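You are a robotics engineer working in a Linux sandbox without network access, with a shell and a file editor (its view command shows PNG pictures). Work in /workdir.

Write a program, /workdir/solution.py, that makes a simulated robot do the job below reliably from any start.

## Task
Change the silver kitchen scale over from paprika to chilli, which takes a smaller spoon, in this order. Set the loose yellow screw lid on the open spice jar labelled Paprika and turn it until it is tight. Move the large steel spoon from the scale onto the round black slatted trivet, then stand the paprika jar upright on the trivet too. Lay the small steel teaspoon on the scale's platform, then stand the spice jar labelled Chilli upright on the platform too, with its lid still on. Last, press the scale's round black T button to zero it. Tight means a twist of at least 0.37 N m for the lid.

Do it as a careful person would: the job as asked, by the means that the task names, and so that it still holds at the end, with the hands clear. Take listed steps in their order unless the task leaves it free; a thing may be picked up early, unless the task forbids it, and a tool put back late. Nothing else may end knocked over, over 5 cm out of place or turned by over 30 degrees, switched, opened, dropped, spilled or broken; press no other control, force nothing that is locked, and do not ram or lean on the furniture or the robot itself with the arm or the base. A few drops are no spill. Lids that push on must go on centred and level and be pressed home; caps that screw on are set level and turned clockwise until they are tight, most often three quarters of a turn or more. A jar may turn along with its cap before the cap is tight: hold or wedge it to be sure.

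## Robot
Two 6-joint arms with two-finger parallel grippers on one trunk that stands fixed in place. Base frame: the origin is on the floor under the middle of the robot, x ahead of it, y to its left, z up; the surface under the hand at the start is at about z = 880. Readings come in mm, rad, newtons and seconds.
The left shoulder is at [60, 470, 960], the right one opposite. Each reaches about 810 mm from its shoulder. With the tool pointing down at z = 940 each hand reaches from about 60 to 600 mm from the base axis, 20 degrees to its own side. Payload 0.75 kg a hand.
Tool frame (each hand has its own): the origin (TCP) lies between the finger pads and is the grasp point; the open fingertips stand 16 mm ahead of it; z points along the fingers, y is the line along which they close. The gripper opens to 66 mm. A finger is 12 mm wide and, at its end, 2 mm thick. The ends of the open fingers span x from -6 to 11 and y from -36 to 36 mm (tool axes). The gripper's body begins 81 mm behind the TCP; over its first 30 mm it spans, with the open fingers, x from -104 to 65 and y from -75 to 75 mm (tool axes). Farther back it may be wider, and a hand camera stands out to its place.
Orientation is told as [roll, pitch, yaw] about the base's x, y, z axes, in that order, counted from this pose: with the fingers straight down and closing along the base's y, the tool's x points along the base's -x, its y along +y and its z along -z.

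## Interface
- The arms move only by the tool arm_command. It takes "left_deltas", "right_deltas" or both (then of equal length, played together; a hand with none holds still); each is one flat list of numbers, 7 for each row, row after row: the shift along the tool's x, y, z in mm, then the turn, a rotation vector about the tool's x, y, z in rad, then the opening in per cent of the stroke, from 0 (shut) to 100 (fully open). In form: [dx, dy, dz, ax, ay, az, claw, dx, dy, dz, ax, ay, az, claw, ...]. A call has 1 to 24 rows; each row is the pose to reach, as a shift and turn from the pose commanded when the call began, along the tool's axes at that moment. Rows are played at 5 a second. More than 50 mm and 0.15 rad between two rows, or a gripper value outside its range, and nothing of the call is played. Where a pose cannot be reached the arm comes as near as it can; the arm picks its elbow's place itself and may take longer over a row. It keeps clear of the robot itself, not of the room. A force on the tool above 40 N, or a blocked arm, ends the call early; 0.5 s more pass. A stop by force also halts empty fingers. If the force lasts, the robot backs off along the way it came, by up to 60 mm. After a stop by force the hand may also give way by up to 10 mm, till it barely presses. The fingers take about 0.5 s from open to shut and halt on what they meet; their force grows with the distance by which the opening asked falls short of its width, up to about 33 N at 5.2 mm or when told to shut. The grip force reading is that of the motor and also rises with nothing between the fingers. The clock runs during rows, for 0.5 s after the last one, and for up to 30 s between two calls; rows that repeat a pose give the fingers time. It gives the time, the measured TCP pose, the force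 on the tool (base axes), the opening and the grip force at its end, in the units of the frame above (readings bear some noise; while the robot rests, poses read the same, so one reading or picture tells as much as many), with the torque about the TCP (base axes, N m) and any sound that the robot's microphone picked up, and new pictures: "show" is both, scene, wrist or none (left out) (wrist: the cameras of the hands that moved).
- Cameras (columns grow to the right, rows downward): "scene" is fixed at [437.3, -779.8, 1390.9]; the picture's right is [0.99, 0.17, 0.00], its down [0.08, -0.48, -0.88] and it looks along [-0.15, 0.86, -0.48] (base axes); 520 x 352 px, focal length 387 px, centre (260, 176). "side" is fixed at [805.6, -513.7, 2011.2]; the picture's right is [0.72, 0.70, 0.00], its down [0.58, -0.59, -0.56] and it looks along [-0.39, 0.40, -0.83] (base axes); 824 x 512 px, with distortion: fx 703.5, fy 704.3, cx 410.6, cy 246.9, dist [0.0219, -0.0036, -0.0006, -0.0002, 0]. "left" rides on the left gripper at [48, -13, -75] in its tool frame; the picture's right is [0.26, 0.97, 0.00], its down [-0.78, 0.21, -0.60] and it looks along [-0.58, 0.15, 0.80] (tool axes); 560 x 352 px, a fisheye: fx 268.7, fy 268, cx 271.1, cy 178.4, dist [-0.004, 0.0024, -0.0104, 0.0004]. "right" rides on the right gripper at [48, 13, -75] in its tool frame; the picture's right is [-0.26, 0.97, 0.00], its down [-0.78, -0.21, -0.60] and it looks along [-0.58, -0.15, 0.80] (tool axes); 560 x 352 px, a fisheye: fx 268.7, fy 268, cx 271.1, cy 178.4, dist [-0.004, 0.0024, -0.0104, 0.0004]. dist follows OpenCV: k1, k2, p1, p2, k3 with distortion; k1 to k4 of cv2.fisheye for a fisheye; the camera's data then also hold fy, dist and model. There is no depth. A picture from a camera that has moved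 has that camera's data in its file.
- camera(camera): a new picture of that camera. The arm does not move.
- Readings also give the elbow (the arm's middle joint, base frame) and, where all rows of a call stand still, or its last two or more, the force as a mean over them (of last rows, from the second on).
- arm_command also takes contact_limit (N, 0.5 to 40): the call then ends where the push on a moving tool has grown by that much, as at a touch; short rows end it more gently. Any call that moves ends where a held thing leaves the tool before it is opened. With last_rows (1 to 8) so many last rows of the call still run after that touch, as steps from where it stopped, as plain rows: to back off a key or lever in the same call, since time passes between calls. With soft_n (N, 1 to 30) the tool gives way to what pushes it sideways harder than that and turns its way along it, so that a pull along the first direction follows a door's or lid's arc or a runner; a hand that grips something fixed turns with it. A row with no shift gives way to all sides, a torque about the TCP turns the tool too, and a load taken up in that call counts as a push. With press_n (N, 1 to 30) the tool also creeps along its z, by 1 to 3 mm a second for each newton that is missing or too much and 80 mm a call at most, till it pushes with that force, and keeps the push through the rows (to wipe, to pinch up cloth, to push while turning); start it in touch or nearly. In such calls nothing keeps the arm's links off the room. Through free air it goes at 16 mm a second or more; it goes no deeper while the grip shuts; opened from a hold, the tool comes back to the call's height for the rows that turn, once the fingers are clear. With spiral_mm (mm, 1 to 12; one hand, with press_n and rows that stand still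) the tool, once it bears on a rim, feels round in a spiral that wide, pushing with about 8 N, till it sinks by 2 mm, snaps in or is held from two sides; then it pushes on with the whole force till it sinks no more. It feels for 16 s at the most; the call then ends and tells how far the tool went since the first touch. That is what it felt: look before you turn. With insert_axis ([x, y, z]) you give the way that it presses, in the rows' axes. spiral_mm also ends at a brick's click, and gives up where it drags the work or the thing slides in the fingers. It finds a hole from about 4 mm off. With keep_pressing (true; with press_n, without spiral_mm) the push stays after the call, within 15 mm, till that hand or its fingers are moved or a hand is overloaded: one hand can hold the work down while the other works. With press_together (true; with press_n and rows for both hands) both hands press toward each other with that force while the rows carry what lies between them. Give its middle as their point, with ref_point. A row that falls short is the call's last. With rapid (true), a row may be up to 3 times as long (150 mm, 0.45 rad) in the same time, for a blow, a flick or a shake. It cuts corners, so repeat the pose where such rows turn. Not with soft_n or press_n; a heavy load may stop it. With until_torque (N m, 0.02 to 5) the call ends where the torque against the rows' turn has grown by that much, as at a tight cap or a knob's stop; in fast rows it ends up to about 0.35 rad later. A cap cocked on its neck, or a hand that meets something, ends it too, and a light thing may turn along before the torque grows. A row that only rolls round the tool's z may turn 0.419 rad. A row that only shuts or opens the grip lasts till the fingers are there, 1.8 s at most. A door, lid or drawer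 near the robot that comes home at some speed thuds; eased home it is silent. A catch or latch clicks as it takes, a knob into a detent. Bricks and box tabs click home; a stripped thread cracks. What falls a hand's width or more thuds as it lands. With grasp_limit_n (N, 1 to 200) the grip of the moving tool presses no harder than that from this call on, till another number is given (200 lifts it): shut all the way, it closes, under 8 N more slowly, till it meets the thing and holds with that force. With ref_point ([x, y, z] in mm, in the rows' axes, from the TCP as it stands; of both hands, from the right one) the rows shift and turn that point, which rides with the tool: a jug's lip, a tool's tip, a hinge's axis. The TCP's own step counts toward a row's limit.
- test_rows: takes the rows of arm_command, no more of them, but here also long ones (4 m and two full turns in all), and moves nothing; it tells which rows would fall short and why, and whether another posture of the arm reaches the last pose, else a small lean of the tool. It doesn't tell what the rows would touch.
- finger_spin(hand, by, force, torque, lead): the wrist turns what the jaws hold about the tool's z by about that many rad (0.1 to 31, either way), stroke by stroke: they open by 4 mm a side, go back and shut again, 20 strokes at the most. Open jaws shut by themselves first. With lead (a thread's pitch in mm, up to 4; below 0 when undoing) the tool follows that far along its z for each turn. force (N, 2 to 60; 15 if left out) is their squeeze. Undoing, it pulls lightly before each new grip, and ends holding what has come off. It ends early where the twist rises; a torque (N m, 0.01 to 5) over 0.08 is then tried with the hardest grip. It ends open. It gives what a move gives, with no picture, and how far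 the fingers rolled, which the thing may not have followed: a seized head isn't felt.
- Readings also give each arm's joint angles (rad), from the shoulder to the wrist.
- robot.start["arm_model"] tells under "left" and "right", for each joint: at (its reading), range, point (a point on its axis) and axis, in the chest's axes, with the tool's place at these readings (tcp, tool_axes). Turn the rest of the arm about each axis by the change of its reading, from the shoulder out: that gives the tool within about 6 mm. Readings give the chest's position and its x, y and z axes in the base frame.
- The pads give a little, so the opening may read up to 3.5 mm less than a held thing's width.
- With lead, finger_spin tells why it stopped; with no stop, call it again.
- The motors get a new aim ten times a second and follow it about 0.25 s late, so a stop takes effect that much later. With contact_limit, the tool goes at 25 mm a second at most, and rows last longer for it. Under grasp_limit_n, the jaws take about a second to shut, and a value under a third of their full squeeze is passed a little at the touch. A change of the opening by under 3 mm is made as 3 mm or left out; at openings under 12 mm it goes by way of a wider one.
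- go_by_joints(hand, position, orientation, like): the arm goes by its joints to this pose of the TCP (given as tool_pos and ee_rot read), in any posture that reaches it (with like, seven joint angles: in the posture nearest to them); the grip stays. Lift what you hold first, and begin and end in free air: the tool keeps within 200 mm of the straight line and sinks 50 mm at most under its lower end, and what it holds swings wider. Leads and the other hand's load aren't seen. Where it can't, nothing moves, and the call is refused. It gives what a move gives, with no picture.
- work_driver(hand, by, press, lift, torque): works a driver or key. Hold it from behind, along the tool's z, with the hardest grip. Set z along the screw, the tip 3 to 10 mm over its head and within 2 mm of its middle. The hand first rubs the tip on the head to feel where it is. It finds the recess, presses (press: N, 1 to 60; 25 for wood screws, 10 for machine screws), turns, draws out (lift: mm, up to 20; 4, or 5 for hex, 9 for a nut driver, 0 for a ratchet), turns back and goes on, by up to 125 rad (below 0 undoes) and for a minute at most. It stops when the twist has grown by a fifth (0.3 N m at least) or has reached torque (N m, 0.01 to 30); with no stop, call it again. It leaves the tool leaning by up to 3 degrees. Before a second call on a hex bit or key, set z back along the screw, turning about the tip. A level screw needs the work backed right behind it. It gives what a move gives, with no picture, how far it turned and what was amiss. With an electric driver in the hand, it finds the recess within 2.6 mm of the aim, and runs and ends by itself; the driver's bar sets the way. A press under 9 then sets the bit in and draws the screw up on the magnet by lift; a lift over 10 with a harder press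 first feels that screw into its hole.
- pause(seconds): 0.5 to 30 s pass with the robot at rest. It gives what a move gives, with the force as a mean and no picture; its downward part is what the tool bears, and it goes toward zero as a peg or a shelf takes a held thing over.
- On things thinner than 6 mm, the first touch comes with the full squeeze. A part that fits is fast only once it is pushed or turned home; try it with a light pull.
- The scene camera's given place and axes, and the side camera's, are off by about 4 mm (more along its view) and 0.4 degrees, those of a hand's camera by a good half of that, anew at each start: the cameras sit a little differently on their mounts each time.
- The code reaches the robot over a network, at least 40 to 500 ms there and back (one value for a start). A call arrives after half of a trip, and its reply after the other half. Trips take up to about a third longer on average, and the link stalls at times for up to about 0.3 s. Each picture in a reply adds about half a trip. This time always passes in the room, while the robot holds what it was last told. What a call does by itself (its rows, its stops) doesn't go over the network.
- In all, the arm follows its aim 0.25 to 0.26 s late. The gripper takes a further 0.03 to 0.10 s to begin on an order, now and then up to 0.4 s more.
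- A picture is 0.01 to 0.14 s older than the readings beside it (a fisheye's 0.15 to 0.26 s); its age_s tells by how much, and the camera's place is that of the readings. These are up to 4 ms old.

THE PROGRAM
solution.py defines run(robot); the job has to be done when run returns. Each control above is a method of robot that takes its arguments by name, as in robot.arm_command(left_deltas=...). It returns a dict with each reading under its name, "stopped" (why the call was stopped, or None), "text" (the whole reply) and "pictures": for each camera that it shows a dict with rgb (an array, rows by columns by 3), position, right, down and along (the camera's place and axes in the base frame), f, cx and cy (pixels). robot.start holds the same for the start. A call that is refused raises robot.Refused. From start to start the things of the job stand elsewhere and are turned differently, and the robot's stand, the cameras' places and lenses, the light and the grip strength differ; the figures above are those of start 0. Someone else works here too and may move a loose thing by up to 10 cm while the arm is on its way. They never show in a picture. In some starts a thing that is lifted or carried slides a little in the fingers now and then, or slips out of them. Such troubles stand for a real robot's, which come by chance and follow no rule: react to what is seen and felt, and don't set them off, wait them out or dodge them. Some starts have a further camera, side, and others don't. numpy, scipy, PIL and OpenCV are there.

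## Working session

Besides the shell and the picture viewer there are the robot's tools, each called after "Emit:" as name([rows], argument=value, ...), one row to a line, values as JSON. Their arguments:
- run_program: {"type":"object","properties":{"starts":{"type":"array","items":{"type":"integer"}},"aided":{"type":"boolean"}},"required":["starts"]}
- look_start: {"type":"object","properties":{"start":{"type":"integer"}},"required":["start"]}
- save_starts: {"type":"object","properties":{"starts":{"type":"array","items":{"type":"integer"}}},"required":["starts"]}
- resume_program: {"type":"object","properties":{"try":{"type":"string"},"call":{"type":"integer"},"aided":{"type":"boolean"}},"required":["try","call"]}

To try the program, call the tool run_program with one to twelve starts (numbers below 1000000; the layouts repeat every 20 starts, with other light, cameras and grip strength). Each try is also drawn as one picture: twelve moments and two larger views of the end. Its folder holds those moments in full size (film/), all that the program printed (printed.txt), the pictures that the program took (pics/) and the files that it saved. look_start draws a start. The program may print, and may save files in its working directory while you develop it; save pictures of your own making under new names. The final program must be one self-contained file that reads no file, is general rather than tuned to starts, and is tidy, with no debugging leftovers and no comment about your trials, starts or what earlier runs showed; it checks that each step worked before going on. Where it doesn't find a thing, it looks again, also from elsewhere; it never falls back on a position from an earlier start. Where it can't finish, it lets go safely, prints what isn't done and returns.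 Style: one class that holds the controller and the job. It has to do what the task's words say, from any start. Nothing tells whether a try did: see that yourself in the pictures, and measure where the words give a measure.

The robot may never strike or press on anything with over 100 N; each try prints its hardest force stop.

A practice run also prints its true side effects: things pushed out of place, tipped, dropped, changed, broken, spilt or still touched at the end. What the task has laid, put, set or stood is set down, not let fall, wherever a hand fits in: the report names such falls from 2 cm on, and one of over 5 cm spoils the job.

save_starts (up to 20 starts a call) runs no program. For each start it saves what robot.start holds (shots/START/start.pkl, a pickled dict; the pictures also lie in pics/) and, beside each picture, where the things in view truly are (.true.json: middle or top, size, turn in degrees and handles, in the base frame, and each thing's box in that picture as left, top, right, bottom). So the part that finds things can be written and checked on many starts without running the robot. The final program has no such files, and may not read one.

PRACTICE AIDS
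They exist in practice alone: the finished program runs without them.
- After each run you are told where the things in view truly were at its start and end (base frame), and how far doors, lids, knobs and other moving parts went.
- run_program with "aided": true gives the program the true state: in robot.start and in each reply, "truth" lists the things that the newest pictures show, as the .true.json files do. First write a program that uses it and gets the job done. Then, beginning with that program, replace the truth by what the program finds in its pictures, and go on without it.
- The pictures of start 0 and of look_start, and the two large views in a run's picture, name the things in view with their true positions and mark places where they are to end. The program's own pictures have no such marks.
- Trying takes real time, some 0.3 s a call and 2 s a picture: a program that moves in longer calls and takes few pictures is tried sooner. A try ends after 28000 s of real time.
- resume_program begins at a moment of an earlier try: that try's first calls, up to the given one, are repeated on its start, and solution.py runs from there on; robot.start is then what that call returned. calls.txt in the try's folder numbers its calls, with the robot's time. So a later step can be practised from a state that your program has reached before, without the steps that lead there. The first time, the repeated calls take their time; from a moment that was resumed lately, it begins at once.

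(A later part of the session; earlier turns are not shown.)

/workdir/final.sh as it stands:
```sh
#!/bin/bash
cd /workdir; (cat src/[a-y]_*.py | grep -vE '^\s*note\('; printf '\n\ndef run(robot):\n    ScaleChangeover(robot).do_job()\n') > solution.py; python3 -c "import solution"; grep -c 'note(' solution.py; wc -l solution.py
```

View /workdir/runs/040_start518/film.png

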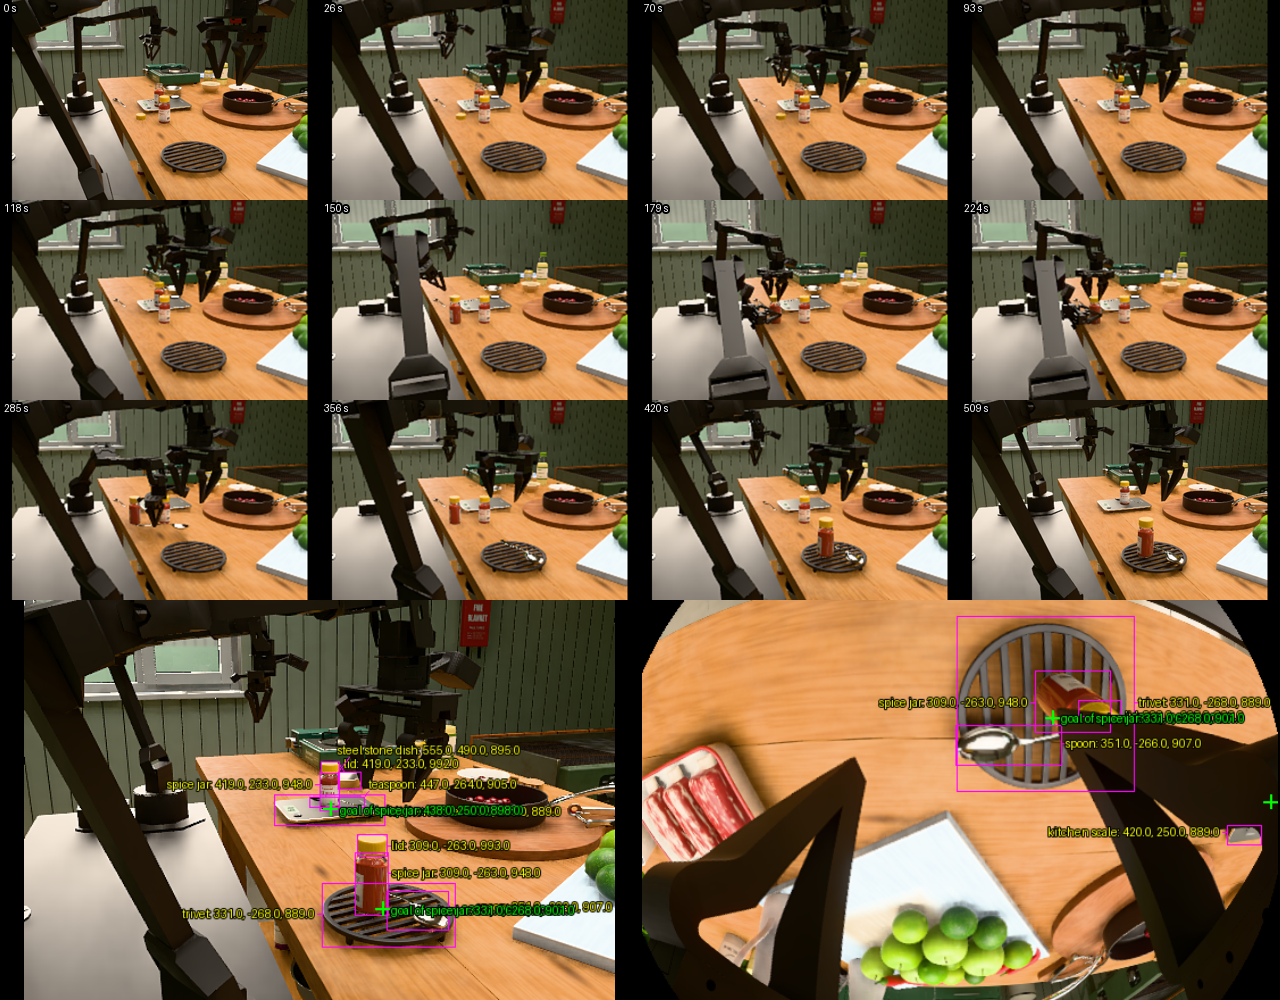

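```bash
cd /workdir && rm -rf old/src_040 && cp -r src old/src_040 && ./final.sh && cp solution.py old/final_040.py && grep -h "map" runs/040_*/notes.txt | head -14 && cat src/a_geom.py
```

```text
0
1938 solution.py
map [120  62 171 247 201 102 197 201 162  99]
DONE map the counter 40.8
map [215 226 128 183 164 108 213 216 171  94]
DONE map the counter 40.3
map [227 108 185 272 208 129 231 227 165 108]
DONE map the counter 43.5
map [134  77 178 213 167  80 227 189 193  90]
DONE map the counter 37.9
map [163 101 203 254 209 108 208 196 134  56]
DONE map the counter 46.2
map [ 97  74 213 246 198  94 161 206 142  75]
DONE map the counter 40.1
map [142  91 171 212 178  81 223 194 151  61]
DONE map the counter 42.5
"""Change the kitchen scale over from paprika to chilli.

The arms are soft and their readings are off, so the hand cameras first map the counter's wood grain;
each later picture is matched to that map, which tells where the hand truly is. Things are found in the
same pictures by their colours and outlines, and heights are felt with the joints' torques.
Lengths are in mm, angles in rad, places in the base frame. A stance is (x, y, z, yaw, lean) of a tool.
"""
import math
from types import SimpleNamespace

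import cv2
import numpy as np
from scipy.linalg import block_diag
from scipy.ndimage import maximum_filter1d, median
from scipy.spatial.transform import Rotation

HANDS = ("left", "right")
JOINTS = [0, 1, 3, 4, 5, 6]             # the readings carry a dummy third joint
UP = np.array([0.0, 0.0, 1.0])
DOWN = np.diag([-1.0, 1.0, -1.0])       # tool axes with the fingers straight down
TABLE = 880.0
DEG = math.pi / 180
MM_PER_CLAW = 0.66                      # the gap between the fingers for each per cent of the stroke
REACH = 592.0                           # from the shoulder to the wrist, short of a straight elbow
CLEARANCE = 18.0                        # by which a carried thing passes over what is under it
TRAVEL = TABLE + 155                    # at this height an empty hand passes over everything

# Sizes of the things, in mm.
LID_RADIUS, LID_HEIGHT = 19.5, 18.0
JAR_RADIUS, NECK_RADIUS, JAR_HEIGHT, SPICE_LEVEL, CLOSED_HEIGHT = 21.5, 16.6, 100.0, 62.0, 103.0
SEATED_HEIGHT = 106.5                   # with the lid set on but not yet screwed down
JAR_PAD = (2.0, 0.0, 6.0)               # the point of the tool that a held jar's axis runs through
TEASPOON = 0.74                         # its size, as a share of the large spoon's
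SCALE_HALF, SCALE_TOP = np.array([110.0, 85.0]), TABLE + 18
BUTTON = (-86.0, -55.0, 3.0)            # in the scale's axes, as is the platform's middle
PLATFORM = (18.0, 0.0)
TRIVET_RADIUS, TRIVET_TOP, SLAT_PITCH = 90.0, TABLE + 18, 20.0

# Twists on the lid, in N m: what to aim for, and the least that is tight for sure, the wrist's friction allowed for.
FIRM_TWIST, LEAST_TWIST = 0.62, 0.5

# Torques of the shoulder and the elbow, in N m, at which they slip against their friction: rising, sinking.
SLIP_UP, SLIP_DOWN = np.array([-3.2, -1.9]), np.array([2.0, 1.8])

# The map of the counter's wood grain: corner, cell size and cell counts.
MAP_CORNER = np.array([170.0, -520.0])
MAP_CELL = 1.25
MAP_SHAPE = (380, 900)

# From where the right hand surveys the counter: x, y, height over it, yaw and lean in degrees. The left mirrors it.
OUTLOOKS = ((250, -280, 240, 0, -5), (255, -120, 210, 10, 0), (430, -230, 220, 150, 0), (340, -330, 240, 70, 10))

# The visible edges of an open finger, in tool axes.
FINGER_CORNERS = np.array([[12.3, 42.0, -4.3], [8.0, 33.0, 16.0], [-2.0, 33.0, 16.0], [-12.3, 35.8, -14.3]])
# Corners of a finger as the hand's camera sees it, with y counted from its pad.
FINGER_HULL = np.array([[8, 0, 17], [-2, 0, 17], [-36, 8, -81], [0, 45, -81], [25, 28, -56], [13, 10, -4.0]])

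# Spread of an arm's calibration: joint zeros, sag of shoulder, elbow and wrist,
# shift and turn of the hand, height of the base; then of one pose about it.
CALIBRATION_SPREAD = np.r_[[2.5 * DEG] * 6, [0.7 * DEG] * 3, [0.7] * 3, [0.3 * DEG] * 3, 3.0]
POSE_SPREAD = np.r_[[1.0] * 3, [0.25 * DEG] * 3]


# ---------------------------------------------------------------- geometry

def turn(vector):
    """Rotation matrix of a rotation vector."""
    return cv2.Rodrigues(np.asarray(vector, float))[0]


def turn_vector(matrix):
    return Rotation.from_matrix(matrix).as_rotvec()


def nearest_rotation(matrix):
    u, _, v = np.linalg.svd(np.asarray(matrix, float))
    return u @ v


def unit(vector):
    return vector / np.linalg.norm(vector, axis=-1, keepdims=True)


def wrap(angle, period=2 * math.pi):
    return (angle + period / 2) % period - period / 2


def heading(angle):
    return np.stack([np.cos(angle), np.sin(angle), np.zeros_like(angle, float)], -1)


def bearing(vector):
    return np.arctan2(vector[..., 1], vector[..., 0])


def at_height(point, z):
    return np.array([point[0], point[1], z], float)


def apart(a, b):
    """Distance between two points as seen from above."""
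    return math.hypot(a[0] - b[0], a[1] - b[1])


def tool_axes(stance):
    """Tool axes for stances (x, y, z, yaw, lean): the fingers lean from straight down toward the heading yaw."""
    ahead, aside, lean = heading(stance[..., 3]), heading(stance[..., 3] + math.pi / 2), stance[..., 4:]
    return np.stack([-ahead * np.cos(lean) - UP * np.sin(lean), aside, ahead * np.sin(lean) - UP * np.cos(lean)], -1)


def shifted(stance, shift):
    return stance + np.r_[shift, 0, 0]


def between(stances, stride):
    """Stances along straight legs through the given ones, at most `stride` mm and 0.1 rad apart."""
    legs = []
    for a, b in zip(stances, stances[1:]):
        count = math.ceil(max(np.linalg.norm(b[:3] - a[:3]) / stride, np.linalg.norm(b[3:] - a[3:]) / 0.1, 1))
        legs.append(np.linspace(a, b, count + 1)[1:])
    return np.vstack(legs)


def angle_about(axis, a, b):
    cross = (axis[0] * (a[1] * b[2] - a[2] * b[1]) + axis[1] * (a[2] * b[0] - a[0] * b[2])
             + axis[2] * (a[0] * b[1] - a[1] * b[0]))
    return math.atan2(cross, a @ b - (a @ axis) * (b @ axis))


# -------------------------------------------------------------- kinematics

def make_arm(start, hand):
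    model = start["arm_model"][hand]
    chest, origin = np.array(start["chest axes"], float).T, np.array(start["chest position"], float)
    picture = start["pictures"][hand]
    axes = Rotation.from_euler("xyz", start[hand + "_ee_rot"]).as_matrix() @ DOWN
    camera = nearest_rotation(np.array([picture[k] for k in ("right", "down", "along")]).T)
    return SimpleNamespace(
        hand=hand, at=np.array(model["at"])[JOINTS], range=np.array(model["range"])[JOINTS],
        point=np.array(model["point"])[JOINTS] @ chest.T + origin,
        axis=unit(np.array(model["axis"])[JOINTS] @ chest.T),
        tcp=chest @ model["tcp"] + origin, axes=nearest_rotation(chest @ np.array(model["tool_axes"]).T),
        camera_place=axes.T @ (picture["position"] - np.array(start[hand + "_tool_pos"])),
        camera_axes=axes.T @ camera, calibration=np.zeros(len(CALIBRATION_SPREAD)),
        residue=np.zeros(6), claw=100.0, held=None, load=None, aim=None, ways=np.zeros(6), adrift=True,
        twist=0.0, lean=0.0, parked=False, steadying=False)


def chain(arm, q):
    """Nominal tool place and axes at the joint angles q, and each joint's point and axis."""
    rotation, shift, points, axes = np.eye(3), np.zeros(3), [], []
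    for point, axis, angle in zip(arm.point, arm.axis, q - arm.at):
        points.append(rotation @ point + shift)
        axes.append(rotation @ axis)
        rotation = rotation @ turn(axis * angle)
        shift = points[-1] - rotation @ point
    return rotation @ arm.tcp + shift, rotation @ arm.axes, np.array(points), np.array(axes)


def unchain(arm, place, axes, near, margin=0.0):
    """Nominal joint angles nearest to `near` for a tool pose, or None if there are none."""
    whole, axis = axes @ arm.axes.T, arm.axis
    upper, fore = arm.point[2] - arm.point[1], arm.point[4] - arm.point[2]
    wrist = place + whole @ (arm.point[4] - arm.tcp) - arm.point[1]
    lengths = np.linalg.norm(upper), np.linalg.norm(fore)
    if np.linalg.norm(wrist) > sum(lengths) - 0.5 - 100 * margin:
        return None
    waist = angle_about(axis[0], upper + fore, wrist)
    bend = angle_about(axis[2], upper, fore)
    cosine = (wrist @ wrist - upper @ upper - fore @ fore) / (2 * lengths[0] * lengths[1])
    elbow = math.copysign(math.acos(max(cosine, -1)), bend) - bend
    shoulder = angle_about(axis[1], upper + turn(axis[2] * elbow) @ fore, turn(-axis[0] * waist) @ wrist)
    rest = (turn(axis[0] * waist) @ turn(axis[1] * shoulder) @ turn(axis[2] * elbow)).T @ whole
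    found = []
    for sign in (1, -1):
        pitch = sign * math.acos(np.clip(axis[3] @ rest @ axis[5], -1, 1)) - angle_about(axis[4], axis[3], axis[5])
        roll = angle_about(axis[3], turn(axis[4] * pitch) @ axis[5], rest @ axis[5])
        spin = angle_about(axis[5], axis[4], (turn(axis[3] * roll) @ turn(axis[4] * pitch)).T @ rest @ axis[4])
        q = wrap(arm.at + [waist, shoulder, elbow, roll, pitch, spin])
        if np.all(q > arm.range[:, 0] + margin) and np.all(q < arm.range[:, 1] - margin):
            found.append(q)
    return min(found, key=lambda q: np.abs(q - near)[:5].sum(), default=None)


def dead_band(arm, q):
    """Middle and half width of the band in which the command may lead each joint without moving it."""
    place, _, points, _ = chain(arm, q)
    lever = apart((points[2] + points[4] + place) / 3, points[1])
    return (np.array([0, 0.275 - 0.00315 * lever, 0.2, 0, 0, 0]) * DEG,
            np.array([0.07, 0.55 + 0.00085 * lever, 0.27, 0.05, 0.17, 0.22]) * DEG)


def calibrated(arm, q):
    """True tool pose at the joint readings q, and how it changes with the calibration."""
    x = arm.calibration
    place, _, points, axes = chain(arm, q)
    load = np.zeros((6, 3))
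    for column, (joint, middle, span) in enumerate(((1, (points[2] + points[4] + place) / 3, 400.0),
                                                    (2, (points[4] + place) / 2, 300.0), (4, place, 400.0))):
        load[joint, column] = -np.cross(axes[joint], middle - points[joint])[2] / span
    place, tool, points, axes = chain(arm, q + x[:6] + load @ x[6:9])
    joints = np.vstack([np.cross(axes, place - points).T, axes.T])
    slope = np.hstack([joints, joints @ load, block_diag(tool, tool), np.r_[UP, 0, 0, 0][:, None]])
    return place + tool @ x[9:12] + UP * x[15], tool @ turn(x[12:15]), slope


def true_pose(arm, q, residue=None):
    place, axes, _ = calibrated(arm, q)
    residue = arm.residue if residue is None else residue
    return place + residue[:3], turn(residue[3:]) @ axes


def joints_for(arm, place, axes, near):
    """Joint readings close to `near` at which the tool truly has this pose, or None."""
    q = near
    for _ in range(4):
        nominal, true = chain(arm, q), true_pose(arm, q)
        q = unchain(arm, place - true[0] + nominal[0], nominal[1] @ true[1].T @ axes, q)
        if q is None:
            break
    return q


# ----------------------------------------------------------------- cameras

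def make_view(picture, arm, q, gap):
    return SimpleNamespace(
        rgb=picture["rgb"], focal=np.array([picture["f"], picture.get("fy", picture["f"])]),
        centre=np.array([picture["cx"], picture["cy"]]), lens=[float(k) for k in picture["dist"]],
        arm=arm, q=q, gap=gap, residue=np.zeros(6), place=None, axes=None, tool=None)


def pose_view(view):
    """Place a view's camera by its arm's calibration and the view's own residue."""
    view.tool = place, axes = true_pose(view.arm, view.q, view.residue)
    view.place, view.axes = place + axes @ view.arm.camera_place, axes @ view.arm.camera_axes


def lens_factor(view, angle):
    k, square = view.lens, angle * angle
    return 1 + square * (k[0] + square * (k[1] + square * (k[2] + square * k[3])))


def project(view, points):
    """Pixels at which the fisheye shows these points."""
    local = (points - view.place) @ view.axes
    radius = np.hypot(local[..., 0], local[..., 1]) + 1e-9
    angle = np.minimum(np.arctan2(radius, local[..., 2]), 1.4)
    return local[..., :2] * (angle * lens_factor(view, angle) / radius)[..., None] * view.focal + view.centre


def on_plane(view, z):
    """For each pixel, where it looks at the plane at height z."""
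    flat = (np.indices(view.rgb.shape[:2])[::-1].transpose(1, 2, 0) - view.centre) / view.focal
    angle = radius = np.linalg.norm(flat, axis=-1, keepdims=True) + 1e-9
    for _ in range(2):
        angle = radius / lens_factor(view, angle)
    ways = np.concatenate([flat * np.sin(angle) / radius, np.cos(angle)], -1) @ view.axes.T
    return view.place + ways * (z - view.place[2]) / np.minimum(ways[..., 2:], -0.01)


def sample(image, pixels, outside=0, smooth=cv2.INTER_LINEAR):
    return cv2.remap(image, pixels.astype(np.float32), None, smooth, borderValue=[outside] * 4)


def plane_grid(corner, shape, cell, z):
    x, y = (corner[k] + cell * np.arange(shape[k]) for k in (0, 1))
    return np.stack(np.broadcast_arrays(x[:, None], y[None, :], float(z)), -1)


def blur(image, sigma):
    return cv2.GaussianBlur(image, (0, 0), sigma)


def masked_blur(image, mask, sigma):
    return blur(image * mask, sigma) / (blur(mask, sigma) + 1e-4)


def shrink(mask, size):
    return cv2.erode(mask.astype(np.uint8), np.ones((size, size)), borderValue=0) > 0


def grow(mask, size):
    return cv2.dilate(mask.astype(np.uint8), np.ones((size, size))) > 0


def read_colours(view):
    """Log brightness, and the two log colour ratios taken relative to the counter's wood."""
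    log = np.log(blur(view.rgb.astype(np.float32), 0.7) + 4)
    red, warm, light = log[..., 0] - log[..., 1], log[..., 1] - log[..., 2], log[..., 1]
    likely = (red > 0.15) & (red < 0.7) & (warm > 0.3) & (warm < 1.5) & (log[..., 0] > 4.2)
    usual = [np.median(c[likely]) for c in (red, warm, light)] if likely.sum() > 500 else [0.4, 0.8, 4.9]
    view.red, view.warm, view.light, view.usual = red - usual[0], warm - usual[1], light - usual[2], usual
    wood = (abs(view.red) < 0.12) & (abs(view.warm) < 0.3) & (abs(view.light) < 0.55)
    view.wood = cv2.morphologyEx(wood.astype(np.uint8), cv2.MORPH_CLOSE, np.ones((3, 3))) > 0


# ----------------------------------------------------------- the grain map

def grain_of(view):
    """A view's wood grain laid out on the map's cells, with a weight for each cell."""
    grid = plane_grid(MAP_CORNER, MAP_SHAPE, MAP_CELL, TABLE)
    pixels = project(view, grid)
    pixel_size = ((grid - view.place) ** 2).sum(-1) / max(view.place[2] - TABLE, 1) / view.focal[0]
    mask = ((sample(shrink(view.wood, 5).astype(np.float32), pixels) > 0.99) & (pixel_size < 3.2)).astype(np.float32)
    light = np.log(view.rgb[..., :2].astype(np.float32).sum(-1) + 10)
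    flat = np.where(pixel_size < 0.7, sample(blur(light, 1.0), pixels), sample(light, pixels, smooth=cv2.INTER_CUBIC))
    band = masked_blur(flat, mask, 0.9) - masked_blur(flat, mask, 3.5)
    band = np.clip(band / np.sqrt(masked_blur(band * band, mask, 8) + 1e-5), -2.5, 2.5) * mask
    return band, (mask / np.maximum(pixel_size, 1.0) ** 3).astype(np.float32)


def match_grain(first, second, reach, step, half=15):
    """Points of one grain picture and where the other shows them, within `reach` cells."""
    size = 2 * half + 1
    cover = [cv2.blur((weight > 0).astype(np.float32), (size, size)) for _, weight in (first, second)]
    padded, pairs = np.pad(second[0], reach + half), []
    for i in range(half, MAP_SHAPE[0] - half, step):
        for j in range(half, MAP_SHAPE[1] - half, step):
            if cover[0][i, j] < 0.6 or cover[1][i, j] < 0.5:
                continue
            patch = first[0][i - half:i + half + 1, j - half:j + half + 1]
            window = padded[i:i + size + 2 * reach, j:j + size + 2 * reach]
            score = cv2.matchTemplate(window, patch, cv2.TM_CCORR) / ((patch * patch).sum() + 1e-3)
            a, b = np.unravel_index(score.argmax(), score.shape)
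            if min(a, b) < 1 or max(a, b) >= 2 * reach or score[a, b] < 0.35:
                continue
            s = score[a - 1:a + 2, b - 1:b + 2]
            mixed = (s[2, 2] + s[0, 0] - s[0, 2] - s[2, 0]) / 4
            curve = -np.array([[s[2, 1] + s[0, 1] - 2 * s[1, 1], mixed], [mixed, s[1, 2] + s[1, 0] - 2 * s[1, 1]]])
            if np.linalg.det(curve) > 1e-5:
                fine = np.clip(np.linalg.solve(curve, [s[2, 1] - s[0, 1], s[1, 2] - s[1, 0]]) / 2, -1, 1)
                pairs.append([[i, j], [i + a - reach + fine[0], j + b - reach + fine[1]]])
    flat = np.reshape(pairs, (-1, 2, 2)) * MAP_CELL + MAP_CORNER
    points = np.concatenate([flat, np.full((len(flat), 2, 1), TABLE)], -1)
    return points[:, 0], points[:, 1]


def sight_lines(view, points):
    return unit((points - view.place) @ view.axes)


def on_counter(view, lines):
    """Where sight lines meet the counter, and how that changes with the tool's pose."""
    ways = lines @ view.axes.T
    points = view.place + ways * ((TABLE - view.place[2]) / ways[:, 2])[:, None]
    slide = np.eye(3)[:2] - (ways[:, :2] / ways[:, 2:])[:, :, None] * UP
    return points[:, :2], np.concatenate([slide, np.cross((points - view.tool[0])[:, None], slide)], -1)


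# ------------------------------------------------------------ fitting outlines

def find_steps(image, pixels, normals, reach):
    """Along each normal, the offset and size of the image's steepest fall within `reach` pixels."""
    offsets = np.arange(-reach - 1, reach + 1.01, 0.5)
    profile = sample(image, pixels[:, None] + normals[:, None] * offsets[:, None], np.nan)
    fall = np.nan_to_num(profile[:, :-2] - profile[:, 2:])
    best = fall[:, 1:-1].argmax(1) + 1
    before, peak, after = (fall[np.arange(len(fall)), best + k] for k in (-1, 0, 1))
    fine = np.clip((before - after) / np.minimum(before - 2 * peak + after, -1e-6) / 2, -0.5, 0.5)
    size = np.where((peak >= before) & (peak >= after), peak, 0)
    return offsets[best + 1] + 0.5 * fine, np.where(np.isnan(profile).any(1), -1, size)


def fit_outline(outline, guess, spread, images, reaches, least_step):
    """Fit the parameters of an outline to the edges in some pictures.

    outline(parameters) gives, for each picture, the outline's pixels and pixels just outside
    them; the pictures are brighter inside. Gives the parameters and the share of points that fit.
    """
    guess, spread = np.array(guess, float), np.array(spread, float)
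    x = guess.copy()
    for reach in reaches:
        drawn = outline(x)
        normals = [unit(outside - pixels) for pixels, outside in drawn]
        found = [find_steps(image, pixels, n, reach) for image, (pixels, _), n in zip(images, drawn, normals)]
        miss, step = (np.concatenate(part) for part in zip(*found))
        slope = np.array([np.concatenate([((moved[0] - base[0]) * n).sum(1)
                                          for moved, base, n in zip(outline(x + nudge), drawn, normals)])
                          for nudge in np.diag(spread * 0.01)]).T * 100
        change = np.zeros(len(x))
        for tolerance in (max(reach / 2, 0.7), max(reach / 4, 0.7), max(reach / 8, 0.7)):
            weight = (step > least_step) / (1 + ((miss - slope @ change) / tolerance) ** 2) ** 2 / tolerance ** 2
            change = np.linalg.solve(slope.T @ (slope * weight[:, None]) + np.eye(len(x)),
                                     slope.T @ (miss * weight) + (guess - x) / spread)
        x = x + change * spread
    fitting = (step > least_step) & (abs(miss - slope @ change) < 1.2)
    return x, float(fitting.sum() / max((step >= 0).sum(), 0.7 * len(step)))


def fit_mount(views):
    """The hand camera's place on the tool, from the open fingers' edges in its pictures."""
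    probe = SimpleNamespace(**vars(views[0]))
    probe.axes, along = probe.arm.camera_axes, np.linspace(0.15, 0.85, 14)[:, None]

    def outline(place):
        probe.place, pixels, outside = place, [], []
        for side in (1, -1):
            corners = project(probe, FINGER_CORNERS * [1, side, 1])
            for first, second in zip(corners, corners[1:]):
                normal = unit(second - first)[::-1] * [1, -1]
                pixels.append(first + along * (second - first))
                outside.append(pixels[-1] + normal * np.sign(normal @ (first - corners.mean(0))))
        return [(np.vstack(pixels), np.vstack(outside))]

    image = np.median([np.sqrt(blur(view.rgb[..., 0].astype(np.float32), 0.5)) for view in views], axis=0)
    return fit_outline(outline, probe.arm.camera_place, [2.5] * 3, [-image], (14, 10, 6, 3, 2, 2), 0.5)
```

```bash
cd /workdir && cat src/d_job.py
```

```text
    # ------------------------------------------------------------- the job

    def set_lid(self):
        """Set the lid on the open jar where that stands, and start it on its thread."""
        lid, jar = self.lid, self.paprika
        for thing in (jar, lid):
            if thing.lost:
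                self.find(thing)
        while True:
            self.make_room(lid)
            seat = np.array([[*(jar.place + (SEATED_HEIGHT - LID_HEIGHT) * UP), 0.0]])
            arm, pick, put, pose = self.plan_leg(lid, seat, [jar])
            self.pick(arm, lid, pick)
            if pose[2] > TABLE:
                break
            self.put(arm, put, pose)
        sides = [raised(arm, shifted(put, in_axes(0, put[3], 8, side)), put[2] + 30) for side in (90, -90)]
        sides.sort(key=lambda side: apart(side, pick))
        self.carry(arm, sides[0])
        views = []
        for side in sides:
            self.go(arm, side, stride=20.0)
            self.check_hold(arm)
            views.append(self.look(arm))
        self.confirm(jar, views, 30.0)
        self.seat_lid(arm, jar.place + (SEATED_HEIGHT - LID_HEIGHT) * UP, put[3], put[4])
        self.open_hand(arm, 100.0)
        self.withdraw(arm)
        lid.place, lid.lost = None, True
        remake(jar, "jar", SEATED_HEIGHT)
        if not self.locate(jar, [self.look(arm)]) and not self.look_around(jar):
            remake(jar, "open jar", JAR_HEIGHT)
            jar.lost = True
            raise RuntimeError("the lid has not stayed on the jar")

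    def seat_lid(self, arm, seat, yaw, lean):
        """Hook the held lid, a little tilted, over the jar's neck, level it and lower it onto the thread."""
        def over(ahead, aside, height, tilt=0.0):
            stance = np.r_[in_axes(seat, yaw, ahead, aside, height), yaw, lean + tilt]
            return shifted(stance, -tool_axes(stance) @ in_hand)

        def gauge(view):
            place, axes = view.tool
            foot, share = gauge_lid(view, place + axes @ in_hand)
            note('in hand', axes.T @ (foot - place), 'from seat', turn(-yaw * UP) @ (foot - seat), '%.2f' % share)
            if share < 0.35:
                raise RuntimeError("the lid sits askew in the fingers")
            return axes.T @ (foot - place), foot

        in_hand = arm.load[:12].mean(0)
        self.settle(arm, over(0, 0, 28), 2.0)
        in_hand = gauge(self.look(arm))[0]
        for ahead, aside in ((0, 0), (0, 1.5), (0, -1.5), (-2, 0), (2, 0), (0, 3), (0, -3), (0, 0)):
            self.settle(arm, over(ahead - 2, aside, 18, 8 * DEG), 1.5)
            self.touch_down(arm, over(ahead - 2, aside, 6, 8 * DEG), depth=0.5)
            self.go(arm, over(ahead + 2, aside, 6, 8 * DEG), over(ahead + 2, aside, 5), free=False)
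            self.touch_down(arm, over(ahead + 1, aside, 0))
            in_hand, foot = gauge(self.snap(arm))
            if abs(foot[2] - seat[2]) < 4.5 and apart(foot, seat) < 8:
                return
            self.go(arm, shifted(self.stance(arm), 12 * UP), stride=10.0)
        raise RuntimeError("the lid does not go onto the neck")

    def steadying_stances(self, place):
        """How much room the right hand has to close on a jar from the side, and its stances, from just short of it."""
        options = []
        for yaw in self.counter.yaw + np.array([10, 0, 20, -10]) * DEG:
            stances = np.array([np.r_[place + 38 * UP + ahead * heading(yaw), yaw, 85 * DEG] for ahead in (-58, -28, 2)])
            clear = room(carried(stances, hand_points(66)), self.others(self.paprika), TABLE).min()
            if within_reach(self.arms["right"], stances).all():
                options.append((min(clear, 25), stances))
        return max(options, key=lambda option: option[0], default=(-1.0, None))

    def screwing_room(self, place):
        """How much room both hands have to tighten the lid with the jar at this place."""
        turner = self.arms["left"]
        stances = np.array([np.r_[place + (CLOSED_HEIGHT + 3) * UP, yaw, 0] for yaw in np.arange(12) * 30 * DEG])
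        if not within_reach(turner, raised(turner, stances, TRAVEL)).any() or apart(place, turner.point[1]) > 535:
            return -1.0
        above = room(carried(stances, hand_points(66)), self.others(self.paprika), TABLE).min()
        return min(above, self.steadying_stances(place)[0], self.elbow_room(self.paprika, np.array([[*place, 0]]))[0])

    def stop_steadying(self, arm):
        """Let go of the jar that is held from the side, and back away over the counter's edge."""
        self.park(self.arms["left"])
        self.open_hand(arm, 100.0)
        here = self.stance(arm)
        back = shifted(here, -min(max(-beside(here[:3], self.counter) + 14, 0), 60) * heading(here[3]))
        self.go(arm, back, raised(arm, back, TRAVEL + 40), stride=20.0)
        arm.steadying = False
        self.park(arm)

    def tighten_lid(self):
        """Stand the jar at the counter's edge, where the right hand can hold it from the side, and screw the lid tight."""
        jar, turner, holder = self.paprika, self.arms["left"], self.arms["right"]

        def spots():
            places = in_axes(self.counter.place, self.counter.yaw, 46, np.arange(-60.0, 200.0, 10))
            return np.array([[*max(places, key=lambda place: min(self.screwing_room(place), 22) - 0.03 * abs(place[1] - 80)), 0]])

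        def at_edge():
            return 32 < -beside(jar.place, self.counter) < 54 and jar.place[2] == TABLE and self.screwing_room(jar.place) > 5

        self.bring(jar, spots, at_edge)
        planned, stances = jar.place, self.steadying_stances(jar.place)[1]
        short = stances[0]
        self.travel(holder, raised(holder, np.r_[short[:4], 40 * DEG], TRAVEL))
        self.confirm(jar, [self.look(holder)])
        holder.steadying = True
        self.go(holder, raised(holder, short, TRAVEL), short)
        outward = bearing(jar.place - turner.point[1])
        self.travel(turner, raised(turner, np.r_[jar.place, outward + 0.5, 0], TRAVEL + 20))
        self.confirm(jar, [self.look(turner)])
        stances = shifted(stances, jar.place - planned)
        self.settle(holder, stances[0], 2.0)
        self.go(holder, stances[-1], stride=10.0)
        self.settle(holder, stances[-1], 1.5)
        self.set_claw(holder, 0.0)
        if self.gap(holder) < 33:
            raise RuntimeError("the paprika jar is not in the hand")
        self.confirm(jar, [self.look(turner)])
        self.screw_down(turner, outward + 130 * DEG)
        remake(jar, "jar", CLOSED_HEIGHT)
        self.stop_steadying(holder)

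    def screw_down(self, arm, first):
        """Turn the lid clockwise, in strokes from the yaw `first` and with a light push, till the wrist feels it tight."""
        def grip(yaw, push):
            sunk = (SEATED_HEIGHT - CLOSED_HEIGHT) * min(self.turned / (270 * DEG), 1) + push
            return gripping(self.lid, self.paprika.place + (SEATED_HEIGHT - LID_HEIGHT - sunk) * UP, 0.0, yaw, 0.0)

        for _ in range(4):
            yaw, twists = first, []
            self.go(arm, raised(arm, grip(yaw, 0), TRAVEL))
            self.settle(arm, grip(yaw, 0))
            self.set_claw(arm, 0.0)
            tight = False
            while self.lid.width[0] < self.gap(arm) and yaw > first - 260 * DEG and not tight:
                step = (5 if twists and twists[-1] > 0.2 else 15) * DEG
                yaw, self.turned = yaw - step, self.turned + step
                self.go(arm, grip(yaw, 2.5), free=False)
                twists.append(self.now[arm.hand + "_moment"][2])
                tight = twists[-1] > FIRM_TWIST or len(twists) > 6 and min(twists[-6:]) > LEAST_TWIST
            note('stroke', np.degrees(self.turned).round(), twists, self.stance(arm)[:3] - grip(yaw, 0)[:3], self.gap(arm))
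            self.open_hand(arm, 100.0)
            self.go(arm, raised(arm, self.stance(arm), TRAVEL + 20))
            if tight:
                return
        raise RuntimeError("the lid does not get tight")

    def roomy(self, thing, spots, middle, yaw):
        """Poses at those of some spots (along, across, turn) about a middle that leave a thing room, the nearest first."""
        poses = np.array([[*in_axes(middle, yaw, u, v), yaw + turned] for u, v, turned in spots])
        poses = poses[self.elbow_room(thing, poses) > min(13, self.elbow_room(thing, poses).max() - 1)]
        return poses[np.argsort(np.linalg.norm(poses[:, :2] - middle[:2], axis=1), kind="stable")][:8]

    def move_to_trivet(self, thing):
        """A spoon goes across the slats, a jar over a gap between two of them."""
        trivet = self.trivet
        self.find(trivet)

        def goals():
            if thing.kind == "spoon":
                spots = [(u, 5 * end, end * math.pi / 2) for u in (-20, 20) for end in (1, -1)]
            else:
                spots = [(u, v, 0) for u in range(-45, 46, 5) for v in np.array([-1.5, -0.5, 0.5, 1.5]) * SLAT_PITCH]
            return self.roomy(thing, spots, trivet.place, trivet.yaw)

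        self.bring(thing, goals, lambda: rests_on(thing, trivet.place, trivet.yaw, 48))

    def move_to_platform(self, thing):
        """A spoon goes beside a diagonal of the scale's platform, a jar as near to the middle as there is room."""
        scale = self.scale

        def middle():
            return in_axes(scale.place, scale.yaw, *PLATFORM)

        def goals():
            if thing.kind == "spoon":
                spots = [(*in_axes(0, yaw, 3, side)[:2], yaw) for yaw in np.arange(45, 360, 90) * DEG for side in (16, -16)]
            else:
                spots = [(u, v, 0) for u in range(-40, 41, 5) for v in range(-40, 41, 5)]
            return self.roomy(thing, spots, middle(), scale.yaw)

        self.bring(thing, goals, lambda: rests_on(thing, middle(), scale.yaw, 45))

    def press_button(self):
        """Press the T button with the shut fingers, and read the display."""
        arm, scale = self.arms["left"], self.scale
        if scale.lost:
            self.find(scale)
        button = in_axes(scale.place, scale.yaw, *BUTTON)
        stances = np.array([np.r_[button + 16 * UP + 3 * heading(yaw), yaw, 0] for yaw in np.arange(24) * 15 * DEG])
        clear = room(carried(stances, hand_points(0)), self.others(), SCALE_TOP)
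        ease = np.minimum(clear, 30) - 2 * wrist_turn(arm, stances) ** 2
        stance = stances[np.where(within_reach(arm, stances), ease, -np.inf).argmax()]
        self.travel(arm, shifted(stance, 50 * UP))
        place, share = fit_disc([self.look(arm)], lambda view: -view.light, button, 8.0, 5)
        note('button', place - button, share)
        if share < 0.5:
            scale.lost = True
            raise RuntimeError("the button is not where it was")
        stance = shifted(stance, place - button)
        self.set_claw(arm, 0.0)
        self.settle(arm, shifted(stance, 10 * UP))
        self.touch_down(arm, stance, 2.6)
        self.go(arm, shifted(stance, 40 * UP))
        self.set_claw(arm, 100.0)
        if not any(shows_zero(view, scale) for view in self.views_around(in_axes(scale.place, scale.yaw, BUTTON[0], 0))):
            raise RuntimeError("the scale does not show zero")

    def attempt(self, *actions, tries=10):
        """Do some actions, from the first again after each setback; tells whether they got done."""
        self.setbacks = 0
        while self.setbacks < tries:
            try:
                for action in actions:
                    action()
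                return True
            except (RuntimeError, ValueError, self.robot.Refused) as setback:
                print("setback:", setback)
                note("SETBACK", setback)
                self.setbacks += 1
        return False

    def do_job(self):
        """Take the steps in their order, end with the hands clear, and say what is left undone."""
        steps = [("map the counter", self.map_counter), ("find the things", self.survey),
                 ("set the lid on the paprika jar", self.set_lid), ("tighten the lid", self.tighten_lid),
                 ("move the large spoon to the trivet", lambda: self.move_to_trivet(self.spoon)),
                 ("stand the paprika jar on the trivet", lambda: self.move_to_trivet(self.paprika)),
                 ("lay the teaspoon on the scale", lambda: self.move_to_platform(self.teaspoon)),
                 ("stand the chilli jar on the scale", lambda: self.move_to_platform(self.chilli)),
                 ("zero the scale", self.press_button)]
        while steps and self.attempt(self.recover, steps[0][1]):
            note('DONE', steps[0][0], self.now['clock'])
            steps.pop(0)
        if not self.attempt(self.recover, self.park_both, tries=4):
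            self.attempt(self.lower_loads, self.park_both, tries=2)
        print("not done: " + "; ".join(name for name, _ in steps) if steps else "the job is done")
```

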